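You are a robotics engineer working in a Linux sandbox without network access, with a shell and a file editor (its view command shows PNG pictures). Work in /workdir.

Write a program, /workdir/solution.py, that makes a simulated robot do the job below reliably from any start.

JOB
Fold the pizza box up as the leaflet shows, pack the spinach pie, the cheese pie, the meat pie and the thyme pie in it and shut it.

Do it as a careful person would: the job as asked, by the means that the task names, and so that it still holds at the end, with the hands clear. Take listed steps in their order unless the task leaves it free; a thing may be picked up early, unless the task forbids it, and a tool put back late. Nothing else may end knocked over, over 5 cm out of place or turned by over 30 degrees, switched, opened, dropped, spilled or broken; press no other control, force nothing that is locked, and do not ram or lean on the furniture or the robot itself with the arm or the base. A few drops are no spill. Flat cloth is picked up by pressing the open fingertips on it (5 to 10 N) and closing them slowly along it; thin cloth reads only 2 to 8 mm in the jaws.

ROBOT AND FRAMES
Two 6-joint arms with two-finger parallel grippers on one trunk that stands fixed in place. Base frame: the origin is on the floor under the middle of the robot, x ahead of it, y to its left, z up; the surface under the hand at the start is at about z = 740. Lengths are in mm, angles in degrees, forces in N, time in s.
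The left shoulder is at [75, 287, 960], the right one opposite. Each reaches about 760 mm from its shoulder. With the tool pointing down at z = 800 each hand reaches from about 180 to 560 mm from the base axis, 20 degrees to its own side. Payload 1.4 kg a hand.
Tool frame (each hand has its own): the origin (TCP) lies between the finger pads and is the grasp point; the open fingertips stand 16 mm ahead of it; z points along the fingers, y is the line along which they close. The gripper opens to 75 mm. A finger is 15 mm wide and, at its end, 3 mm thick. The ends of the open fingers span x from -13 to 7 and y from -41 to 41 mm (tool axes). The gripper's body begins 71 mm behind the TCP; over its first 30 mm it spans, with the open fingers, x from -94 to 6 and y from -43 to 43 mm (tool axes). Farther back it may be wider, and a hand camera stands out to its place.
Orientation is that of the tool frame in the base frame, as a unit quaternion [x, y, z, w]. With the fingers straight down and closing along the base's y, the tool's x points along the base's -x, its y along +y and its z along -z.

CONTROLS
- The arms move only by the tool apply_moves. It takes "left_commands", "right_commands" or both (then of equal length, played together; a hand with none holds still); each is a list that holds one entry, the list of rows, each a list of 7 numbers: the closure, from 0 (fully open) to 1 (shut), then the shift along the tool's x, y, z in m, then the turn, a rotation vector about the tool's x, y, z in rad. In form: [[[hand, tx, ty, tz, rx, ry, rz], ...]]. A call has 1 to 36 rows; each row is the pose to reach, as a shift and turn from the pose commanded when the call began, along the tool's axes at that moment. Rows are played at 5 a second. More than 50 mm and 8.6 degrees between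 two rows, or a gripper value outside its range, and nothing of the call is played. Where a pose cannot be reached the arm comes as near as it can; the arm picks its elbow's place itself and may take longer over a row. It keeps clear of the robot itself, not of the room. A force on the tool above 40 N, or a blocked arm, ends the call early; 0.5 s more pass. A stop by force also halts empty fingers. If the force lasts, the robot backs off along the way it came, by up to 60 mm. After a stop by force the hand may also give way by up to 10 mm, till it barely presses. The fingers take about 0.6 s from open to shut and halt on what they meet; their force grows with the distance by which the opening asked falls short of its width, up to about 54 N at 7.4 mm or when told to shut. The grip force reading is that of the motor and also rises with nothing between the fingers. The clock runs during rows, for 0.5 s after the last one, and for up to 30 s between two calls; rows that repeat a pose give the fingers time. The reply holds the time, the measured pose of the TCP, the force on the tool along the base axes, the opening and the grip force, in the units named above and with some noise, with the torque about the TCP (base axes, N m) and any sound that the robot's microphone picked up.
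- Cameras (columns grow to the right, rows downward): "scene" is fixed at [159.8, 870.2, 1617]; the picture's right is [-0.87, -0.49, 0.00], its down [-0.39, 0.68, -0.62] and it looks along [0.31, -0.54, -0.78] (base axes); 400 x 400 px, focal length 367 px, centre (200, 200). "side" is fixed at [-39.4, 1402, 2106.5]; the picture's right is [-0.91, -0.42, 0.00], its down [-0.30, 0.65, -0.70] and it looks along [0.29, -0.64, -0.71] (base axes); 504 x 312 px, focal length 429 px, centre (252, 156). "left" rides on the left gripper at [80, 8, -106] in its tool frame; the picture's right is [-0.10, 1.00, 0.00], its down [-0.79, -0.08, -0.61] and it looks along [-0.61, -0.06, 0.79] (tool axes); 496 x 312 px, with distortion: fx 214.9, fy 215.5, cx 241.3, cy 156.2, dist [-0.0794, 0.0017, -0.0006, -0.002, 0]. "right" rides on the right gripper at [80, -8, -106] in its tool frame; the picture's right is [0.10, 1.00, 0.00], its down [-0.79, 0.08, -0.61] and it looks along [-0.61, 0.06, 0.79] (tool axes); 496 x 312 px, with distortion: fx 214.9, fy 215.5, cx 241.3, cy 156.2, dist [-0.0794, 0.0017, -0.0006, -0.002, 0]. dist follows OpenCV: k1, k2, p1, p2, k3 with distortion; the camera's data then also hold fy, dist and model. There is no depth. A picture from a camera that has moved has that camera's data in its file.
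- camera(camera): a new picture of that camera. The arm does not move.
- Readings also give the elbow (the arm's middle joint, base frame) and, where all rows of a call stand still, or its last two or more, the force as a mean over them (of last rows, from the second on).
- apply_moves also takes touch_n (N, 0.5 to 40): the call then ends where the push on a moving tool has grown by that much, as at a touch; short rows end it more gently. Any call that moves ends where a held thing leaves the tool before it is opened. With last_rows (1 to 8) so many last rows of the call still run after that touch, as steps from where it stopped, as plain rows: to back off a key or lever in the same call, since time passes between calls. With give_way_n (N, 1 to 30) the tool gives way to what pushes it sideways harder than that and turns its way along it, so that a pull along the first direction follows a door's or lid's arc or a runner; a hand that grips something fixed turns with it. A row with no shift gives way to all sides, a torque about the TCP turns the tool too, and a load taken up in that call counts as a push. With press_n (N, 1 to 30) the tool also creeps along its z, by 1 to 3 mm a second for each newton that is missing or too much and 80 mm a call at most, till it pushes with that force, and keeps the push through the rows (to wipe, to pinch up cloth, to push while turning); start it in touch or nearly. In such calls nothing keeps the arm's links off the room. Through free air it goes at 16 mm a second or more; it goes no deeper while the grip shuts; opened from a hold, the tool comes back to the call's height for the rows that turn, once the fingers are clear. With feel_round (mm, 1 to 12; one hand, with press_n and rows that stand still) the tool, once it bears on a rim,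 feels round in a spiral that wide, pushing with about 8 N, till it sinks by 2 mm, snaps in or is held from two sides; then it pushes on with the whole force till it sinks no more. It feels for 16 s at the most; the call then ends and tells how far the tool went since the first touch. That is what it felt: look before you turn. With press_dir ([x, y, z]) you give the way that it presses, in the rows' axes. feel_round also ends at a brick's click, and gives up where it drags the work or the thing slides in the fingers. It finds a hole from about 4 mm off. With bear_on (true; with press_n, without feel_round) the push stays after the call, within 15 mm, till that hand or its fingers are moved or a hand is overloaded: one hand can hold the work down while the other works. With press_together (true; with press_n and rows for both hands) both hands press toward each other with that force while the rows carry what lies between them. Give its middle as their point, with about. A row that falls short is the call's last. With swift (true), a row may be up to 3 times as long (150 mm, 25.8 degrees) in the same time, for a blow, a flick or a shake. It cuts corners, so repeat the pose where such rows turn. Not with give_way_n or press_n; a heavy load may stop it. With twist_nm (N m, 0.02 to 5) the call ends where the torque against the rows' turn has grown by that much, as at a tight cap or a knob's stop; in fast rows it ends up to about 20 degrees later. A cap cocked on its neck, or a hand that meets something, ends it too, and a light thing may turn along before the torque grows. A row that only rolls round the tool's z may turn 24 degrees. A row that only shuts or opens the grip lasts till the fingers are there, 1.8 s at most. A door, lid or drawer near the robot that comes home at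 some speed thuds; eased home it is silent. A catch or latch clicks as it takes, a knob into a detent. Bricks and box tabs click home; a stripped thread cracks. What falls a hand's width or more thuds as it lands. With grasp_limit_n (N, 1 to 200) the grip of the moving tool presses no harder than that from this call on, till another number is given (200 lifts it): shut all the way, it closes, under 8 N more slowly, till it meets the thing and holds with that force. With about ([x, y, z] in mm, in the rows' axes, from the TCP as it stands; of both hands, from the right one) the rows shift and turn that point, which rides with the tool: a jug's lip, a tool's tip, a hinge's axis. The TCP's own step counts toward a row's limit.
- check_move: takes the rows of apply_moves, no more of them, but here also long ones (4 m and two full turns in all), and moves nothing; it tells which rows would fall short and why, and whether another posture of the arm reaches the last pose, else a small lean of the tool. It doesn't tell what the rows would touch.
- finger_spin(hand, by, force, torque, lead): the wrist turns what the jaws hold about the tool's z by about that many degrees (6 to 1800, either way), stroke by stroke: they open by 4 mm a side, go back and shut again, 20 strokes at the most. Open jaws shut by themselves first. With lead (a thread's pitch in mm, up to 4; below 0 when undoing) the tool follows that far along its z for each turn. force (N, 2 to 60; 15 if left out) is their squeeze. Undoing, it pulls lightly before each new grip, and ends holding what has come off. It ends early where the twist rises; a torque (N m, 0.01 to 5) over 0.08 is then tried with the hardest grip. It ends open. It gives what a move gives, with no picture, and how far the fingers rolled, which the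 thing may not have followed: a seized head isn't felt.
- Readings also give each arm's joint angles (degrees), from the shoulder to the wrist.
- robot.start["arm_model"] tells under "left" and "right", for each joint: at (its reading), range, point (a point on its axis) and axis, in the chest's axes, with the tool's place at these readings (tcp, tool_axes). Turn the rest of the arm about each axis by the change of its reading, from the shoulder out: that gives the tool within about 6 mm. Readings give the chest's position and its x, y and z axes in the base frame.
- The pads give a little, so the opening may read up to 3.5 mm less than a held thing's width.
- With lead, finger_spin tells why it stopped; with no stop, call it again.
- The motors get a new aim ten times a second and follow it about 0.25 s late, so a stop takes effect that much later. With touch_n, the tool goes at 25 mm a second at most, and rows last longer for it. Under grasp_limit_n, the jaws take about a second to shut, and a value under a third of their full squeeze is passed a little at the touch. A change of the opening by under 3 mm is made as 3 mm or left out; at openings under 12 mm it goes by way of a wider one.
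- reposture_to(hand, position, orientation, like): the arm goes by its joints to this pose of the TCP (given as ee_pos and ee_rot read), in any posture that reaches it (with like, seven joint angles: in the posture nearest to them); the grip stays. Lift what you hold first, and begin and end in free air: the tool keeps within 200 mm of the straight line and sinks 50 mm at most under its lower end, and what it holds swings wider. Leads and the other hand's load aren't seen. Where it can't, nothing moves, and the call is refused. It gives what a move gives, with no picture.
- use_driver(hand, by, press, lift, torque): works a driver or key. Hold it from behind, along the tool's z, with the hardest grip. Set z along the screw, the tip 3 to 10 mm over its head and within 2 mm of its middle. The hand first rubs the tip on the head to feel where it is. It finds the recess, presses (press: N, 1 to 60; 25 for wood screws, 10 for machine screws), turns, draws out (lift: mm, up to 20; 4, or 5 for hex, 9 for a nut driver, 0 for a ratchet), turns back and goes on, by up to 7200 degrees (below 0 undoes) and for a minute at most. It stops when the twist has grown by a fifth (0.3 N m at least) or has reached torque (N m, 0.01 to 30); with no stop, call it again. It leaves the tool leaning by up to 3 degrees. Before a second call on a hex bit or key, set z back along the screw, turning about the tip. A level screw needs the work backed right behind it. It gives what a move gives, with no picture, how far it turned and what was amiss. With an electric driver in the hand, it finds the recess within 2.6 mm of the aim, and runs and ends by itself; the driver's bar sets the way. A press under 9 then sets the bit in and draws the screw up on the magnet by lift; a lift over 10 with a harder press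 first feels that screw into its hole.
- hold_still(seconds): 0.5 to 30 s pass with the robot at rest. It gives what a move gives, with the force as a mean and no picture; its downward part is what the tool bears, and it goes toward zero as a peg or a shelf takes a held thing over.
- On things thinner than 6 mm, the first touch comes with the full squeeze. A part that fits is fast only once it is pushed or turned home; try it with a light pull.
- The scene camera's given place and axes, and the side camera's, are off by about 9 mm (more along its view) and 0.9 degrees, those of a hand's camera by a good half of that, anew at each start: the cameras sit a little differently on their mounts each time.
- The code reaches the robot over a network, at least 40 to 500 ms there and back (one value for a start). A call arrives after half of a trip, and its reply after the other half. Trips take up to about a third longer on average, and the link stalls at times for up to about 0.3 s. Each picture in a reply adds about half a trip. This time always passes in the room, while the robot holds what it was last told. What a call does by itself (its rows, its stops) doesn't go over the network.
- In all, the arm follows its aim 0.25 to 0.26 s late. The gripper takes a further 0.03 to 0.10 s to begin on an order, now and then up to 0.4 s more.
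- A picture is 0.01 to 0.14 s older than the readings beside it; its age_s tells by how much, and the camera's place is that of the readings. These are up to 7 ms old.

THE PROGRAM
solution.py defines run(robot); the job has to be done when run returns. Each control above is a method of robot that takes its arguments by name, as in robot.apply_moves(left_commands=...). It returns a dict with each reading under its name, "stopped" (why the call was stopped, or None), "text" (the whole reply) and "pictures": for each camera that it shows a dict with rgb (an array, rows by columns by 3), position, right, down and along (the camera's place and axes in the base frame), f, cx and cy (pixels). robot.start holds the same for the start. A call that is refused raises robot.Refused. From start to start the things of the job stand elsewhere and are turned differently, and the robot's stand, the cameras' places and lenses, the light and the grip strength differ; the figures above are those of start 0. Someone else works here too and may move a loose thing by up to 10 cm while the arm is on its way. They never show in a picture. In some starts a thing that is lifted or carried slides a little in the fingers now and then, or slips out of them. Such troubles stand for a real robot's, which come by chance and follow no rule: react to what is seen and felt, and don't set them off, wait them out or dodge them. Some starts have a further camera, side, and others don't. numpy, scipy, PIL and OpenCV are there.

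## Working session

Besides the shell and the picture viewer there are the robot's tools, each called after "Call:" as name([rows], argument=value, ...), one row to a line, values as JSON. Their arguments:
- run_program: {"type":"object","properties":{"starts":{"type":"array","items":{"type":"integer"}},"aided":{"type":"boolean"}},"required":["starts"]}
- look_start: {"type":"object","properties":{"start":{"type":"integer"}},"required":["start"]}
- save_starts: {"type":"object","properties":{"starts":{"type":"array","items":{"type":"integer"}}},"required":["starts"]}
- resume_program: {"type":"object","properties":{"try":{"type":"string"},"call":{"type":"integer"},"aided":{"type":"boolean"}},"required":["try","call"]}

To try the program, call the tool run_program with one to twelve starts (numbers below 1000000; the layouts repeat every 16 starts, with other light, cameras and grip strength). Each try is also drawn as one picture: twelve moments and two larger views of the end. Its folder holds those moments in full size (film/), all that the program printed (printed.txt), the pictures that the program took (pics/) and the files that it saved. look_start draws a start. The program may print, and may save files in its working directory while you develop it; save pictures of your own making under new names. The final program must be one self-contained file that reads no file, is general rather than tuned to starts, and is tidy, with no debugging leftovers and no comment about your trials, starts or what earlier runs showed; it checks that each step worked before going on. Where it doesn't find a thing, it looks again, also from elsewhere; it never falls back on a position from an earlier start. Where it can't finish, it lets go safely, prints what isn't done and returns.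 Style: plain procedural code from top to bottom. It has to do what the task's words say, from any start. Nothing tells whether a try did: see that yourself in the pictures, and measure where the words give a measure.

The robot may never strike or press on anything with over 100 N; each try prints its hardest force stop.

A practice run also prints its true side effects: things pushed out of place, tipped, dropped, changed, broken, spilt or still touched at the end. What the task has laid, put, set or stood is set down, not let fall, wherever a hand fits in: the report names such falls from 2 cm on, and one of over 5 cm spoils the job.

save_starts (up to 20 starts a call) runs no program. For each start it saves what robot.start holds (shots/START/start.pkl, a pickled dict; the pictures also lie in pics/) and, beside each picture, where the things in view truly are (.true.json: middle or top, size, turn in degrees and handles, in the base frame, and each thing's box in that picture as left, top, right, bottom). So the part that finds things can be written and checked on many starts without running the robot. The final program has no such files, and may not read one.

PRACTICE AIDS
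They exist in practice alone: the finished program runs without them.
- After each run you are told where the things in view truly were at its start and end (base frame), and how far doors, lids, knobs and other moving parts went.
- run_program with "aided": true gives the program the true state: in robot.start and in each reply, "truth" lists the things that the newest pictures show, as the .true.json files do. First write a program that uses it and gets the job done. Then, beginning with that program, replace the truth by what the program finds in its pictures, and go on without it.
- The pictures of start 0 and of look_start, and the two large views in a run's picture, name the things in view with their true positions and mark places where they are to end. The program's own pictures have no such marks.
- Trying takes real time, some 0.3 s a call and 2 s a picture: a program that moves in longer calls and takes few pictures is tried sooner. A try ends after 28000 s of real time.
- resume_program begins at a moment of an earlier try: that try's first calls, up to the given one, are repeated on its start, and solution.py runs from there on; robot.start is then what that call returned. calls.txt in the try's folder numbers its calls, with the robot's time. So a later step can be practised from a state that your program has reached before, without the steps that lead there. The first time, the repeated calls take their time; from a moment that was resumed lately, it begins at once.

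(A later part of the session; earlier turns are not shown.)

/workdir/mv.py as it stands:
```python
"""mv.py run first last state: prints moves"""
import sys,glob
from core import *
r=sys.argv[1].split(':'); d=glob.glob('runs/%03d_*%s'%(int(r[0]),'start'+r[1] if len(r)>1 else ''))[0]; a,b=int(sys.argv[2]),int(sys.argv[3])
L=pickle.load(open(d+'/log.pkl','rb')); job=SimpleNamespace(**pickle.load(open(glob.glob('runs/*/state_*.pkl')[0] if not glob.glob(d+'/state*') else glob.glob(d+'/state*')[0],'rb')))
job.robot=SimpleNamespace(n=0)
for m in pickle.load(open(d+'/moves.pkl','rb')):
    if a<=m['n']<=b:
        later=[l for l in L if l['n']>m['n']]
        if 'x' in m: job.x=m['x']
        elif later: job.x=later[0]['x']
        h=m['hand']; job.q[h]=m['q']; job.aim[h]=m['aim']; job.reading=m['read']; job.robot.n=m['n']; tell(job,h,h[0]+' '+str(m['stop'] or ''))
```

```bash
cd /workdir; python3 mv.py 27:10 160 240 | cut -c1-40,100-330 | sed 's/stopped in row/S/' | cut -c1-200; python3 mv.py 27:10 160 240 | sed 's/stopped in row \([0-9]*\).*measured one/STOP\1/' | head -40
```

```text
#162 l  tips [50.  -0.5 12.5] [124.9  -05 -0.5] op 75.0 0.0
#164 l  tips [47.3  0.1  7.6] [122.2   03  0.4] op 75.0 0.0
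#166 l  tips [48.5 -0.4  8.3] [123.5  -0   0.4] op 75.0 0.0
#168 l  tips [48.7 -0.3  2.6] [123.5  -02.7] op 74.8 0.0
#170 l  tips [47.  -2.6  0.7] [121.8  -24 18.9] op 74.8 0.1
#172 l  tips [44.5 -0.8  0.3] [111.6  -0-0.8 18.6] op 74.4 0.1
#174 l  tips [47.6 -0.1 -0.8] [78.7  0.1 0.4 13.1] op 35.0 0.6
#177 l  tips [44.  -2.2  2.9] [110.5  -27  2.4] op 75.0 0.1
#179 l  tips [44.7 -1.4  4.9] [111.4  -18 -0.9] op 75.0 0.1
#181 l  tips [57.7 -0.  74.1] [132.7   00.5] op 75.0 0.0
#183 l  tips [-37.6  -5.6 116.4] [ 37.4 -0.2 -0.2] op 75.0 0.1
#188 l  tips [ 47.8  -0.4 100.7] [122.7  0.7 -0.5] op 75.0 0.1
#191 l  tips [49.5 -0.6 12.5] [124.5  -08  0.7] op 75.0 0.1
#193 l  tips [46.5  0.5  6.9] [121.4   01  1.2] op 75.0 0.1
#195 l  tips [50.1 -0.6  9.4] [125.   -01 -0.9] op 75.0 0.0
#197 l  tips [50.7 -0.8  2.1] [125.5  -11  3.4] op 74.8 0.1
#199 l  tips [49.3 -3.   0.7] [124.1  -38 18.8] op 74.8 0.1
#201 l  tips [45.9 -0.5  0.6] [112.6  -0-1.7 14.4] op 74.2 0.1
#203 l S 36 (left hand): thd pose is now the measured one tips [68.6 -3.1  8.7] [90.4 -3.  22.1] lag [103.8 -14.5  57.2] [ -1.3 -23.   -0.4] F [ 4.8  1.  11.6] op 25.6 0.7
#206 l  tips [46.6 -3.   2.4] [113.   -36  4.5] op 74.6 0.0
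#208 l  tips [38.5 -0.2  3.2] [106.2  -03  0.8] op 74.8 0.0
#210 l  tips [44.5  0.8 65.1] [119.3   15 -0.7] op 75.0 0.2
#212 l  tips [-48.9  -5.5 114.1] [ 25.9 .3 -0.2 -0. ] op 75.0 0.1
#217 l  tips [34.6  1.5 93. ] [109.1   1  -0.1] op 75.0 0.1
#220 l  tips [32.4  2.6  7.4] [106.7   2-1.1  3.4] op 74.8 0.1
#222 l  tips [34.7  1.8  6.2] [109.2   22  2.2] op 74.8 0.0
#224 l  tips [61.7 -4.2  5.7] [136.7  -4-1.  -0.4] op 75.0 0.1
#226 l  tips [62.7 -4.1  2. ] [137.7  -4-0.1  4.4] op 75.0 0.0
#228 l  tips [57.3 -4.5  0.1] [131.8  -47 19.3] op 74.6 0.0
#230 l  tips [47.3 -3.9 -0.3] [113.9  -4.5 -0.5 13. ] op 74.0 0.0
#232 l S 36 (left hand): thd pose is now the measured one tips [53.8 -6.5  6.2] [68.  -6.6 13.7] lag [ 84.7 -15.4  47.7] [ -1.6 -18.3  -1.5] F [ 5.7 -0.2 11.8] op 16.0 1.7
#235 l  tips [45.1 -4.8  2.5] [112.   -56  4. ] op 74.8 0.1
#237 l  tips [42.8 -2.   3.4] [110.   -21  1.1] op 74.8 0.0
#239 l  tips [50.6  2.5 67.5] [125.4   23 -1.1] op 75.0 0.0
#162 l  tips [50.  -0.5 12.5] [124.9  -0.4   9.8] lag [ 1.4 -0.4  3.7] [-0.  -0.3  0. ] F [ 2.6 -0.5 -0.5] op 75.0 0.0
#164 l  tips [47.3  0.1  7.6] [122.2   0.2   4.3] lag [ 0.2 -0.3  2.2] [ 0.  -0.2  0.1] F [-0.3 -0.3  0.4] op 75.0 0.0
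#166 l  tips [48.5 -0.4  8.3] [123.5  -0.3   5.1] lag [ 0.3 -0.7  1.5] [ 0.1 -0.1  0.1] F [-0.3  0.   0.4] op 75.0 0.0
#168 l  tips [48.7 -0.3  2.6] [123.5  -0.3  -0.8] lag [ 0.4 -0.6  6.7] [0.1 0.  0.1] F [-0.6 -0.8  2.7] op 74.8 0.0
#170 l  tips [47.  -2.6  0.7] [121.8  -2.4  -0.3] lag [29.6  1.7 45.7] [ 1.8 -5.6 -0.4] F [ 3.3 -0.4 18.9] op 74.8 0.1
#172 l  tips [44.5 -0.8  0.3] [111.6  -0.7  32.5] lag [67.6 -9.2 50.1] [ -0.3 -14.5  -0.5] F [ 0.6 -0.8 18.6] op 74.4 0.1
#174 l  tips [47.6 -0.1 -0.8] [78.7  0.1 15.2] lag [ 85.9 -11.6  49.3] [ -1.  -18.7  -0.1] F [ 4.7  0.4 13.1] op 35.0 0.6
#177 l  tips [44.  -2.2  2.9] [110.5  -2.2  37.5] lag [17.3 -3.7 17.4] [ 0.  -4.8  0. ] F [-0.4  0.7  2.4] op 75.0 0.1
#179 l  tips [44.7 -1.4  4.9] [111.4  -1.5  39.1] lag [ 0.4 -1.4 -3. ] [ 0.  -0.1 -0. ] F [ 0.4 -0.8 -0.9] op 75.0 0.1
#181 l  tips [57.7 -0.  74.1] [132.7   0.   73.8] lag [-1.5 -0.1 -4.1] [0.4 0.3 0. ] F [-0.4 -0.5 -0.5] op 75.0 0.0
#183 l  tips [-37.6  -5.6 116.4] [ 37.4  -5.7 116.2] lag [-0.1  2.3 -1.7] [ 0.2  0.2 -0.1] F [ 1.4 -0.2 -0.2] op 75.0 0.1
#188 l  tips [ 47.8  -0.4 100.7] [122.7  -0.2  98.2] lag [-0.3 -0.3  2.4] [ 0.1 -0.5  0.2] F [-2.   0.7 -0.5] op 75.0 0.1
#191 l  tips [49.5 -0.6 12.5] [124.5  -0.3  10.1] lag [ 1.1 -0.5  3.9] [ 0.1 -0.6  0.2] F [ 1.4 -0.8  0.7] op 75.0 0.1
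#193 l  tips [46.5  0.5  6.9] [121.4   0.4   3.1] lag [-0.5 -0.1  1.4] [ 0.1 -0.2  0.1] F [-0.6 -0.1  1.2] op 75.0 0.1
#195 l  tips [50.1 -0.6  9.4] [125.   -0.9   6.5] lag [ 1.3 -0.8  2. ] [ 0.1 -0.3 -0.2] F [ 2.7 -1.1 -0.9] op 75.0 0.0
#197 l  tips [50.7 -0.8  2.1] [125.5  -1.2  -0.7] lag [ 1.8 -1.1  5.7] [ 0.1 -0.4 -0.2] F [-0.4 -0.1  3.4] op 74.8 0.1
#199 l  tips [49.3 -3.   0.7] [124.1  -3.    0.4] lag [31.5  1.4 44.5] [ 1.5 -6.  -0.6] F [ 3.5 -0.8 18.8] op 74.8 0.1
#201 l  tips [45.9 -0.5  0.6] [112.6  -0.4  33.1] lag [68.7 -8.7 49.3] [ -0.3 -14.8  -0.5] F [ 3.6 -1.7 14.4] op 74.2 0.1
#203 l STOP36 tips [68.6 -3.1  8.7] [90.4 -3.  22.1] lag [103.8 -14.5  57.2] [ -1.3 -23.   -0.4] F [ 4.8  1.  11.6] op 25.6 0.7
#206 l  tips [46.6 -3.   2.4] [113.   -3.4  36.4] lag [18.6 -4.4 16.3] [-0.3 -4.3 -0.6] F [ 2.  -0.6  4.5] op 74.6 0.0
#208 l  tips [38.5 -0.2  3.2] [106.2  -0.6  34.9] lag [-6.2 -0.4 -5.7] [ 0.   1.9 -0.4] F [-1.   0.3  0.8] op 74.8 0.0
#210 l  tips [44.5  0.8 65.1] [119.3   1.   59.5] lag [-14.9   0.8 -15.8] [0.5 4.3 0.1] F [-1.  -0.5 -0.7] op 75.0 0.2
#212 l  tips [-48.9  -5.5 114.1] [ 25.9  -5.6 108.4] lag [-10.2   2.3  -6.8] [ 0.4  4.4 -0. ] F [ 1.3 -0.2 -0. ] op 75.0 0.1
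#217 l  tips [34.6  1.5 93. ] [109.1   1.6  84.9] lag [-12.5   1.6  -8.7] [0.  3.8 0.1] F [-2.1  0.  -0.1] op 75.0 0.1
#220 l  tips [32.4  2.6  7.4] [106.7   2.6  -0.7] lag [-15.3   2.5  -4.1] [ 0.5  3.8 -0. ] F [-1.3 -1.1  3.4] op 74.8 0.1
#222 l  tips [34.7  1.8  6.2] [109.2   2.1  -0.5] lag [-28.4   4.3  -8.8] [0.8 6.6 0.2] F [-2.2 -0.2  2.2] op 74.8 0.0
#224 l  tips [61.7 -4.2  5.7] [136.7  -4.3   6. ] lag [-15.9   0.3 -10.4] [-0.1  4.   0.1] F [ 0.4 -1.  -0.4] op 75.0 0.1
#226 l  tips [62.7 -4.1  2. ] [137.7  -4.3   2.7] lag [-14.9   0.4  -2.9] [-0.2  3.7  0.1] F [ 0.2 -0.1  4.4] op 75.0 0.0
#228 l  tips [57.3 -4.5  0.1] [131.8  -4.9   2.4] lag [37.   1.  38.8] [ 1.2 -7.5 -0.8] F [ 4.  -0.7 19.3] op 74.6 0.0
#230 l  tips [47.3 -3.9 -0.3] [113.9  -4.2  32. ] lag [ 66.8 -10.   42. ] [ -0.7 -13.9  -1.1] F [ 4.5 -0.5 13. ] op 74.0 0.0
#232 l STOP36 tips [53.8 -6.5  6.2] [68.  -6.6 13.7] lag [ 84.7 -15.4  47.7] [ -1.6 -18.3  -1.5] F [ 5.7 -0.2 11.8] op 16.0 1.7
#235 l  tips [45.1 -4.8  2.5] [112.   -5.3  35.9] lag [15.2 -5.6 14. ] [-0.3 -3.5 -0.6] F [ 0.5 -0.6  4. ] op 74.8 0.1
#237 l  tips [42.8 -2.   3.4] [110.   -2.3  36.1] lag [-3.6 -1.9 -5.1] [-0.5  1.1 -0.5] F [ 0.4 -1.1  1.1] op 74.8 0.0
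#239 l  tips [50.6  2.5 67.5] [125.4   2.6  62.9] lag [-10.4   2.5 -12.8] [0.3 3.5 0.1] F [ 2.8  0.3 -1.1] op 75.0 0.0
```

```bash
cd /workdir; python3 mv.py 27:13 196 245 | sed 's/stopped in row \([0-9]*\).*measured one/STOP\1/'; python3 mv.py 27:9 160 176 | sed 's/stopped in row \([0-9]*\).*measured one/STOP\1/'; python3 mv.py 27:9 56 76 | sed 's/stopped in row \([0-9]*\).*measured one/STOP\1/'; head -3 runs/027_start13/printed.txt
```

```text
#196 l  tips [48.1 -0.2 96.3] [122.8  -0.5  93.8] lag [-0.1 -0.4 -0.8] [ 0.  -0.5 -0.2] F [-2.6  0.4 -0.6] op 74.7 0.0
#199 l  tips [49.1 -1.1 13.2] [123.8  -1.3  10.6] lag [ 0.6 -1.2  4.5] [ 0.1 -0.4 -0.2] F [-0.7  0.2 -0.2] op 74.7 0.1
#201 l  tips [48.8  0.1  7.3] [123.4   0.2   4. ] lag [ 0.9 -1.1  2.7] [ 0.1 -0.4 -0.1] F [ 2.6 -1.2 -0.7] op 74.7 0.1
#203 l  tips [48.3  0.7  7.1] [122.9   0.9   3.7] lag [ 0.8 -0.3  0.7] [-0.1 -0.1  0.1] F [ 0.7 -0.7 -0.2] op 74.7 0.1
#205 l  tips [48.7  1.   2.1] [123.4   1.3  -0.8] lag [1.2 0.1 6.9] [-0.1 -0.5  0.2] F [ 2.1 -1.4  0.5] op 74.7 0.0
#207 l  tips [47.4 -2.4 -2.2] [121.8  -2.5  -3.1] lag [31.   2.1 46.8] [ 1.5 -6.  -0.6] F [ 4.1 -0.6 17.2] op 74.4 0.2
#209 l  tips [44.6 -2.7 -1.5] [111.   -2.5  30.8] lag [ 77.1 -10.9  56.7] [ -1.  -16.9  -0.9] F [ 2.1 -0.  14.5] op 73.8 0.1
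#211 l STOP4 tips [57.4 -2.9  6.3] [110.9  -2.3  36. ] lag [118.2 -14.5  70.9] [ -1.5 -23.   -0.4] F [ 1.5 -1.   0.9] op 61.2 0.6
#214 l  tips [48.4 -3.8  2.3] [114.3  -3.5  37.4] lag [24.3 -4.8 20.3] [-1.  -5.9 -0.3] F [ 2.1 -0.3  4.5] op 74.7 0.2
#216 l  tips [43.2 -1.3  4.3] [110.2  -1.6  37.9] lag [-0.7 -1.3 -3.9] [-0.4  0.4 -0.5] F [ 0.7 -0.   0.9] op 75.0 0.0
#218 l  tips [47.2  0.7 65.9] [122.1   0.4  61.9] lag [-11.    0.4 -14.2] [ 0.4  3.  -0.2] F [ 0.2  1.3 -0.2] op 75.0 0.2
#220 l  tips [-47.4  -4.5 114.2] [ 27.4  -4.8 109.8] lag [-9.   3.2 -6.1] [ 0.4  3.4 -0.2] F [ 1.6 -0.1  0.1] op 75.0 0.1
#225 l  tips [40.4  0.  93.2] [115.1  -0.3  87. ] lag [-7.  -0.2 -5.9] [ 0.1  2.3 -0.3] F [-2.1  0.2 -0.1] op 75.0 0.0
#228 l  tips [56.9 -0.6 11.1] [131.9  -1.3  10.3] lag [ 7.8 -1.   3.2] [-0.  -1.8 -0.6] F [1.4 1.2 1.7] op 75.0 0.0
#230 l  tips [46.9 -0.5  8.3] [121.8  -0.9   4.6] lag [ 6.2 -1.6  2.3] [-0.2 -1.3 -0.8] F [ 1.2 -1.1  1.8] op 75.0 0.0
#232 l  tips [46.2 -0.5  8.1] [121.1  -0.6   4.1] lag [ 3.9 -2.1  0.9] [-0.3 -0.7 -0.9] F [-1.3 -0.1  1.8] op 75.0 0.1
#234 l  tips [46.5 -1.1  4.5] [121.4  -0.9   0.8] lag [ 4.2 -2.6  8.4] [-0.2 -0.9 -0.7] F [ 2.2 -0.3  6.5] op 75.0 0.0
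#236 l  tips [45.6 -3.4 -3.3] [120.6  -2.7  -3.7] lag [28.8  2.4 42.9] [ 1.8 -6.2  0. ] F [ 0.6 -1.  18.4] op 75.0 0.0
#238 l  tips [41.2 -4.  -2.6] [108.2  -4.1  29. ] lag [ 68.8 -10.2  49.5] [ -0.8 -15.   -1.1] F [ 2.7 -0.7 15.9] op 74.1 0.1
#240 l STOP36 tips [54.7 -4.8  7.6] [74.3 -4.8 18.7] lag [ 98.7 -14.3  58.6] [ -1.  -22.   -0.7] F [ 5.5  0.  12.8] op 22.5 0.1
#243 l  tips [43.7 -6.   2.1] [109.9  -6.2  36. ] lag [19.9 -6.7 17.2] [-0.8 -4.6 -0.6] F [ 0.9 -0.2  4. ] op 74.4 0.1
#245 l  tips [44.3 -4.7  3.7] [110.8  -4.9  37.8] lag [ 1.5 -4.5 -4.3] [-1.  -0.2 -0.7] F [0.1 0.5 1.8] op 74.7 0.0
#163 l  tips [-85.4   1.6  72.5] [-151.4    1.6   70. ] lag [0.7 1.7 1.2] [-0.3  0.3 -0. ] F [ 0.7  0.3 -0.5] op 66.1 0.1
#166 l  tips [-86.9  -0.4   9.7] [-153.    -0.5    7. ] lag [-0.9 -0.4  0.7] [-0.2  0.1  0.1] F [2.1 0.6 0. ] op 66.1 0.1
#168 l STOP3 tips [-86.6  -1.4   2.2] [-152.7   -1.5   -0.6] lag [-0.6 -1.4  4.1] [-0.2 -0.   0.1] F [-0.3  0.2  1.2] op 66.1 0.1
#170 l  tips [-100.2   -0.3    4.5] [-143.3   -0.4    4.5] lag [ 0.1 -0.4  1.5] [ 0.1 -0.1  0.1] F [-0.5  0.3  1.7] op 43.1 13.1
#172 l  tips [-87.7  -2.1  35.2] [-90.1  -2.1  35.2] lag [ 7.2 -2.   2.3] [-0.4 -1.6 -0.1] F [-0.6  0.2  1.1] op 2.4 25.6
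#174 l  tips [-70.6  -2.4  29.3] [-72.4  -2.4  30.3] lag [ 8.7 -2.3  4.4] [-0.3 -2.3 -0.3] F [0.6 0.1 3.5] op 2.1 60.1
#58 l  tips [87.9 -0.5 13.2] [153.8  -0.3  10.8] lag [ 0.6 -0.4  4.3] [-0.  -0.3  0.2] F [-0.5  0.  -0.1] op 65.9 0.1
#60 l  tips [86.7 -0.2  7. ] [152.5  -0.5   4. ] lag [-0.  -0.8  2.2] [ 0.  -0.1 -0. ] F [-3.6  1.   1. ] op 65.9 0.1
#62 l  tips [88.3  0.3  7.8] [154.1   0.1   5. ] lag [ 1.  -0.6  1. ] [ 0.1 -0.1 -0.1] F [-1.2  0.5 -0.2] op 65.9 0.1
#64 l  tips [89.3  0.1  1.9] [155.1   0.1  -0.5] lag [ 2.  -0.7  6.3] [ 0.  -0.4  0. ] F [ 0.4 -0.1  3.3] op 65.8 0.0
#66 l  tips [100.6   0.5   4.4] [143.3   0.7   4.4] lag [-0.9  0.6  1.4] [-0.2  0.1  0.3] F [ 1.4 -0.4  0.7] op 42.8 3.4
#68 l  tips [95.7  1.1 33.1] [95.7  1.1 33.1] lag [-0.6  1.  -3. ] [ 0.1  0.5 -0.1] F [ 1.8 -0.6 -0.4] op 0.0 0.0
#70 l  tips [79.2 -0.5 26. ] [79.2 -0.5 26. ] lag [ 0.2 -0.5 -2.5] [0.3 0.6 0.1] F [ 0.9 -0.4 -0.5] op 0.0 0.0
#73 l  tips [70.2  0.1 38.7] [125.2   0.1  39.2] lag [1.1 0.  2.8] [ 0.2 -0.5 -0.1] F [-1.4  0.4  0.1] op 55.0 0.1
#75 l  tips [67.6  1.5 77.1] [122.6   1.4  76.8] lag [-1.2  1.3 -4.3] [ 0.5  0.3 -0.1] F [-0.2  0.4 -0.6] op 55.0 0.1
tray 4 [ 428.  -300.8  753.2]
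  #39 ns pinch tilt 37/38 ui -2 op 49.2/16 F -3,19 x0.17 true 40 -> est 13 true 18
  #70 ns pinch tilt 37/38 ui 1 op 46.2/16 F -3,19 x0.17 true 60 -> est 22 true 31
```

```bash
cd /workdir && ls && wc -l src/*.py e15.py
```

```text
boxm.py
core.py
d.sh
dry.py
e1.py
e10.py
e11.py
e12.py
e13.py
e14.py
e15.py
e2.py
e3.py
e4.py
e5.py
e6.py
e7.py
e8.py
e9.py
ecommon.py
empty.py
h0.py
h1.py
kin.py
lib0.py
m.py
mk.sh
mv.py
pics
res5.pkl
runs
shots
solution.py
src
start0
t.py
v
   54 src/00_head.py
   74 src/10_arm.py
   98 src/20_box.py
  258 src/30_see.py
  232 src/40_move.py
  452 src/50_steps.py
   76 src/80_dev.py
   33 e15.py
 1277 total
```

```bash
cd /workdir && cat src/00_head.py src/10_arm.py src/20_box.py
```

```text
"""Folds a pizza box from its flat blank, packs four pies into it and shuts it."""
from types import SimpleNamespace

import cv2
import numpy as np
from scipy.spatial.transform import Rotation

TABLE = 740.0
HANDS = ("left", "right")
UP = np.array([0.0, 0.0, 1.0])


class Failed(Exception):
    """A step could not be done."""


# ---------------------------------------------------------------- small geometry

def turn(axis, degrees):
    x, y, z = axis
    c, s = np.cos(np.radians(degrees)), np.sin(np.radians(degrees))
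    k = 1 - c
    return np.array([[c + x * x * k, x * y * k - z * s, x * z * k + y * s],
                     [y * x * k + z * s, c + y * y * k, y * z * k - x * s],
                     [z * x * k - y * s, z * y * k + x * s, c + z * z * k]])


def from_vector(degrees):
    size = np.linalg.norm(degrees)
    return turn(np.asarray(degrees) / size, size) if size > 1e-9 else np.eye(3)


def to_vector(R):
    return np.degrees(Rotation.from_matrix(R).as_rotvec())


def unit(v):
    v = np.asarray(v, float)
    return v / (np.linalg.norm(v, axis=-1, keepdims=True) + 1e-12)


def cross(a, b):
    return np.stack([a[..., 1] * b[..., 2] - a[..., 2] * b[..., 1],
                     a[..., 2] * b[..., 0] - a[..., 0] * b[..., 2],
                     a[..., 0] * b[..., 1] - a[..., 1] * b[..., 0]], -1)


def tool_axes(z, y):
    """The tool's axes with the fingers along z, closing as nearly along y as may be."""
    z = unit(z)
    x = unit(cross(np.asarray(y, float), z))
    return np.array([x, cross(z, x), z]).T


# ---------------------------------------------------------------- the arms

JOINTS = [0, 1, 3, 4, 5, 6]
LINK_MASS = np.array([1.2, 0.8, 0.45, 0.4, 0.7])
# How an arm differs from its readings: joint offsets, joint scale, sag per N m,
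# place and lean of its foot, place and lean of its camera.
OFFSET, SCALE, SAG, FOOT, MOUNT = slice(0, 6), slice(6, 12), slice(12, 16), slice(16, 22), slice(22, 28)
ARM_MEAN = np.r_[np.zeros(12), 0.0, 0.4, 0.6, 0.3, np.zeros(12)]
ARM_SPREAD = np.r_[[2.0] * 3, [3.0] * 3, [1.0] * 6, 0.2, 0.4, 0.6, 0.6, 9, 7, 4, 1, 1.2, 1, 4, 4, 4, 0.5, 0.5, 0.5]
MID_JOINTS = np.array([0, 20, 90, 60, 90, 0])


def make_arm(start, hand):
    model = start["arm_model"][hand]
    chest, axes = np.array(start["chest position"]), np.array(start["chest axes"]).T
    return SimpleNamespace(
        at=np.array(model["at"])[JOINTS], range=np.array(model["range"])[JOINTS],
        points=np.array(model["point"])[JOINTS] @ axes.T + chest,
        axes=unit(np.array(model["axis"])[JOINTS] @ axes.T), tcp=axes @ model["tcp"] + chest,
        R=Rotation.from_matrix(axes @ np.array(model["tool_axes"]).T).as_matrix())


def forward(arm, q):
    """The tool's place and axes, and each joint's place and axis, at these joint angles."""
    R, t = np.eye(3), np.zeros(3)
    points, axes = np.empty((6, 3)), np.empty((6, 3))
    for i in range(6):
        points[i], axes[i] = R @ arm.points[i] + t, R @ arm.axes[i]
        R = R @ turn(arm.axes[i], q[i] - arm.at[i])
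        t = points[i] - R @ arm.points[i]
    return R @ arm.tcp + t, R @ arm.R, points, axes


def weight_torques(p, R, points, axes):
    centres = np.vstack([(points[1:4] + points[2:5]) / 2, points[5], p + R @ [-40, 0, -80]])
    arms = [LINK_MASS[j - 1:] @ (centres[j - 1:] - points[j]) for j in range(1, 5)]
    return 9.81e-3 * (cross(np.array(arms), -UP) * axes[1:5]).sum(1)


def true_forward(arm, errors, q):
    """Where the tool truly is when the joints read q."""
    sag = np.r_[0, errors[SAG] * weight_torques(*forward(arm, q)), 0]
    p, R, points, axes = forward(arm, q + errors[OFFSET] + errors[SCALE] * (q - MID_JOINTS) / 100 + sag)
    lean, foot = from_vector(errors[FOOT][3:]), arm.points[0]
    shift = foot + errors[FOOT][:3] - lean @ foot
    return lean @ p + shift, lean @ R, points @ lean.T + shift, axes @ lean.T


def error_effects(arm, errors, q, point):
    """Shift (mm) and turn (degrees) of a point on the tool for a unit of each of the arm's errors."""
    p, R, points, axes = true_forward(arm, errors, q)
    joint = np.vstack([np.radians(cross(axes, point - points)).T, axes.T])
    foot = np.eye(6)
    foot[:3, 3:] = np.radians(cross(np.eye(3), point - arm.points[0])).T
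    return np.hstack([joint, joint * (q - MID_JOINTS) / 100, joint[:, 1:5] * weight_torques(p, R, points, axes),
                      foot, np.zeros((6, 6))])


def inverse(arm, errors, p, R, q):
    """Joint readings that bring the tool truly to a pose, and how far they fall short of it."""
    for _ in range(40):
        now, axes_now, points, axes = true_forward(arm, errors, q)
        miss = np.r_[p - now, 3.5 * to_vector(R @ axes_now.T)]
        if np.linalg.norm(miss) < 0.1:
            break
        J = np.vstack([np.radians(cross(axes, now - points)).T, 3.5 * axes.T])
        step = np.linalg.solve(J.T @ J + 0.005 * np.eye(6), J.T @ miss)
        moved = np.clip(q + step * min(1, 25 / np.abs(step).max()), arm.range[:, 0] + 1, arm.range[:, 1] - 1)
        if np.abs(moved - q).max() < 0.005:
            break
        q = moved
    return q, np.linalg.norm(miss)


# ---------------------------------------------------------------- the blank
# Flat, in mm from the middle of its bottom: u across it, v along it toward the lid.

HALF_CARD = 1.5


def mirrored(points):
    return [(-u, v) for u, v in points[::-1]]


def symmetric(points):
    return points + mirrored(points)


SIDE = [(96.5, -98.3), (149.7, -98.3), (149.7, 98.3), (96.5, 98.3)]
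BACK_EAR = [(98.8, 98.3), (147.9, 98.3), (147.9, 137.5), (138.3, 159), (98.8, 159)]
FRONT_EAR = [(u, -v) for u, v in BACK_EAR[::-1]]
WING = [(91.9, 163), (103, 167.6), (116.6, 180.4), (126.6, 195.6), (135, 212.6), (135, 326), (91.9, 341.6)]
INNER = [(36, -213.5), (38, -216.5), (68, -216.5), (70, -213.5), (90.6, -213.5), (93.4, -161.5)]
# Each panel: what it hangs on, a point of its crease, the crease's axis, its outline.
PANELS = {
    "bottom": (None, None, None, symmetric([(96.5, -101.6), (96.5, 101.6)])),
    "far side": ("bottom", (96.5, 0), (0, -1), SIDE),
    "near side": ("bottom", (-96.5, 0), (0, 1), mirrored(SIDE)),
    "far front ear": ("far side", (123, -98.3), (-1, 0), FRONT_EAR),
    "near front ear": ("near side", (-123, -98.3), (-1, 0), mirrored(FRONT_EAR)),
    "far back ear": ("far side", (123, 98.3), (1, 0), BACK_EAR),
    "near back ear": ("near side", (-123, 98.3), (1, 0), mirrored(BACK_EAR)),
    "front": ("bottom", (0, -101.6), (-1, 0), symmetric([(96, -154.8), (96, -101.6)])),
    "top": ("front", (0, -154.8), (-1, 0), symmetric([(93.4, -161.5), (93.4, -154.8)])),
    "inner": ("top", (0, -161.5), (-1, 0), symmetric(INNER)),
    "back": ("bottom", (0, 101.6), (1, 0), symmetric([(95.5, 101.6), (95.5, 154.6)])),
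    "lid": ("back", (0, 154.6), (1, 0), symmetric([(91.9, 154.6), (91.9, 348.2)])),
    "far wing": ("lid", (91.9, 270), (0, -1), WING),
    "near wing": ("lid", (-91.9, 270), (0, 1), mirrored(WING)),
    "flap": ("lid", (0, 348.2), (1, 0), symmetric([(85.7, 348.2), (74.4, 392.5)])),
}
NAMES = list(PANELS)
OUTLINES = [np.array(panel[3], float) for panel in PANELS.values()]
# The box's state: x, y and heading of its bottom, then the angle of each crease.
CREASE = {name: 2 + k for k, name in enumerate(NAMES) if k}


def hangs_on(name, other):
    return name is not None and (name == other or hangs_on(PANELS[name][0], other))


CARRIES = np.array([[hangs_on(name, other) for other in NAMES[1:]] for name in NAMES], float)


def panel_frames(box):
    """For each panel the turn and shift that take it from the flat blank to its place."""
    R, t = np.empty((len(NAMES), 3, 3)), np.empty((len(NAMES), 3))
    R[0], t[0] = turn(UP, box[2]), (box[0], box[1], TABLE + HALF_CARD)
    for name, index in CREASE.items():
        parent, point, axis, _ = PANELS[name]
        k, j, point = index - 2, NAMES.index(parent), np.array([*point, 0.0])
        R[k] = R[j] @ turn((*axis, 0), box[index])
        t[k] = t[j] + R[j] @ point - R[k] @ point
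    return R, t


def placed(frames, panel, local):
    return np.einsum("nij,nj->ni", frames[0][panel], local) + frames[1][panel]


def within(outline, points):
    a, b = outline[:, None], np.roll(outline, -1, 0)[:, None]
    spans = (a[..., 1] > points[:, 1]) != (b[..., 1] > points[:, 1])
    x = a[..., 0] + (points[:, 1] - a[..., 1]) * (b[..., 0] - a[..., 0]) / (b[..., 1] - a[..., 1] + 1e-12)
    return (spans & (points[:, 0] < x)).sum(0) % 2 == 1


def first_card(frames, eye, points):
    """On each ray from the eye through a point: how far (1 at the point) the first card lies, and which."""
    nearest, which = np.full(len(points), np.inf), np.full(len(points), -1)
    for k, outline in enumerate(OUTLINES):
        origin, rays = (eye - frames[1][k]) @ frames[0][k], (points - eye) @ frames[0][k]
        for face in (-HALF_CARD, HALF_CARD):
            far = (face - origin[2]) / (rays[:, 2] + 1e-12)
            met = (far > 0) & (far < nearest) & within(outline, origin[:2] + far[:, None] * rays[:, :2])
            nearest[met], which[met] = far[met], k
    return nearest, which


def edge_points(spacing):
    rows = []
    for k, outline in enumerate(OUTLINES):
        for a, b in zip(outline, np.roll(outline, -1, 0)):
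            count = int(np.linalg.norm(b - a) / spacing)
            rows += [(k, *(a + (b - a) * (i + 0.5) / count), 0, *unit(b - a), 0) for i in range(count)]
    rows = np.array(rows)
    return rows[:, 0].astype(int), rows[:, 1:4], rows[:, 4:7]


EDGE_PANEL, EDGE_POINT, EDGE_WAY = edge_points(5.0)
```

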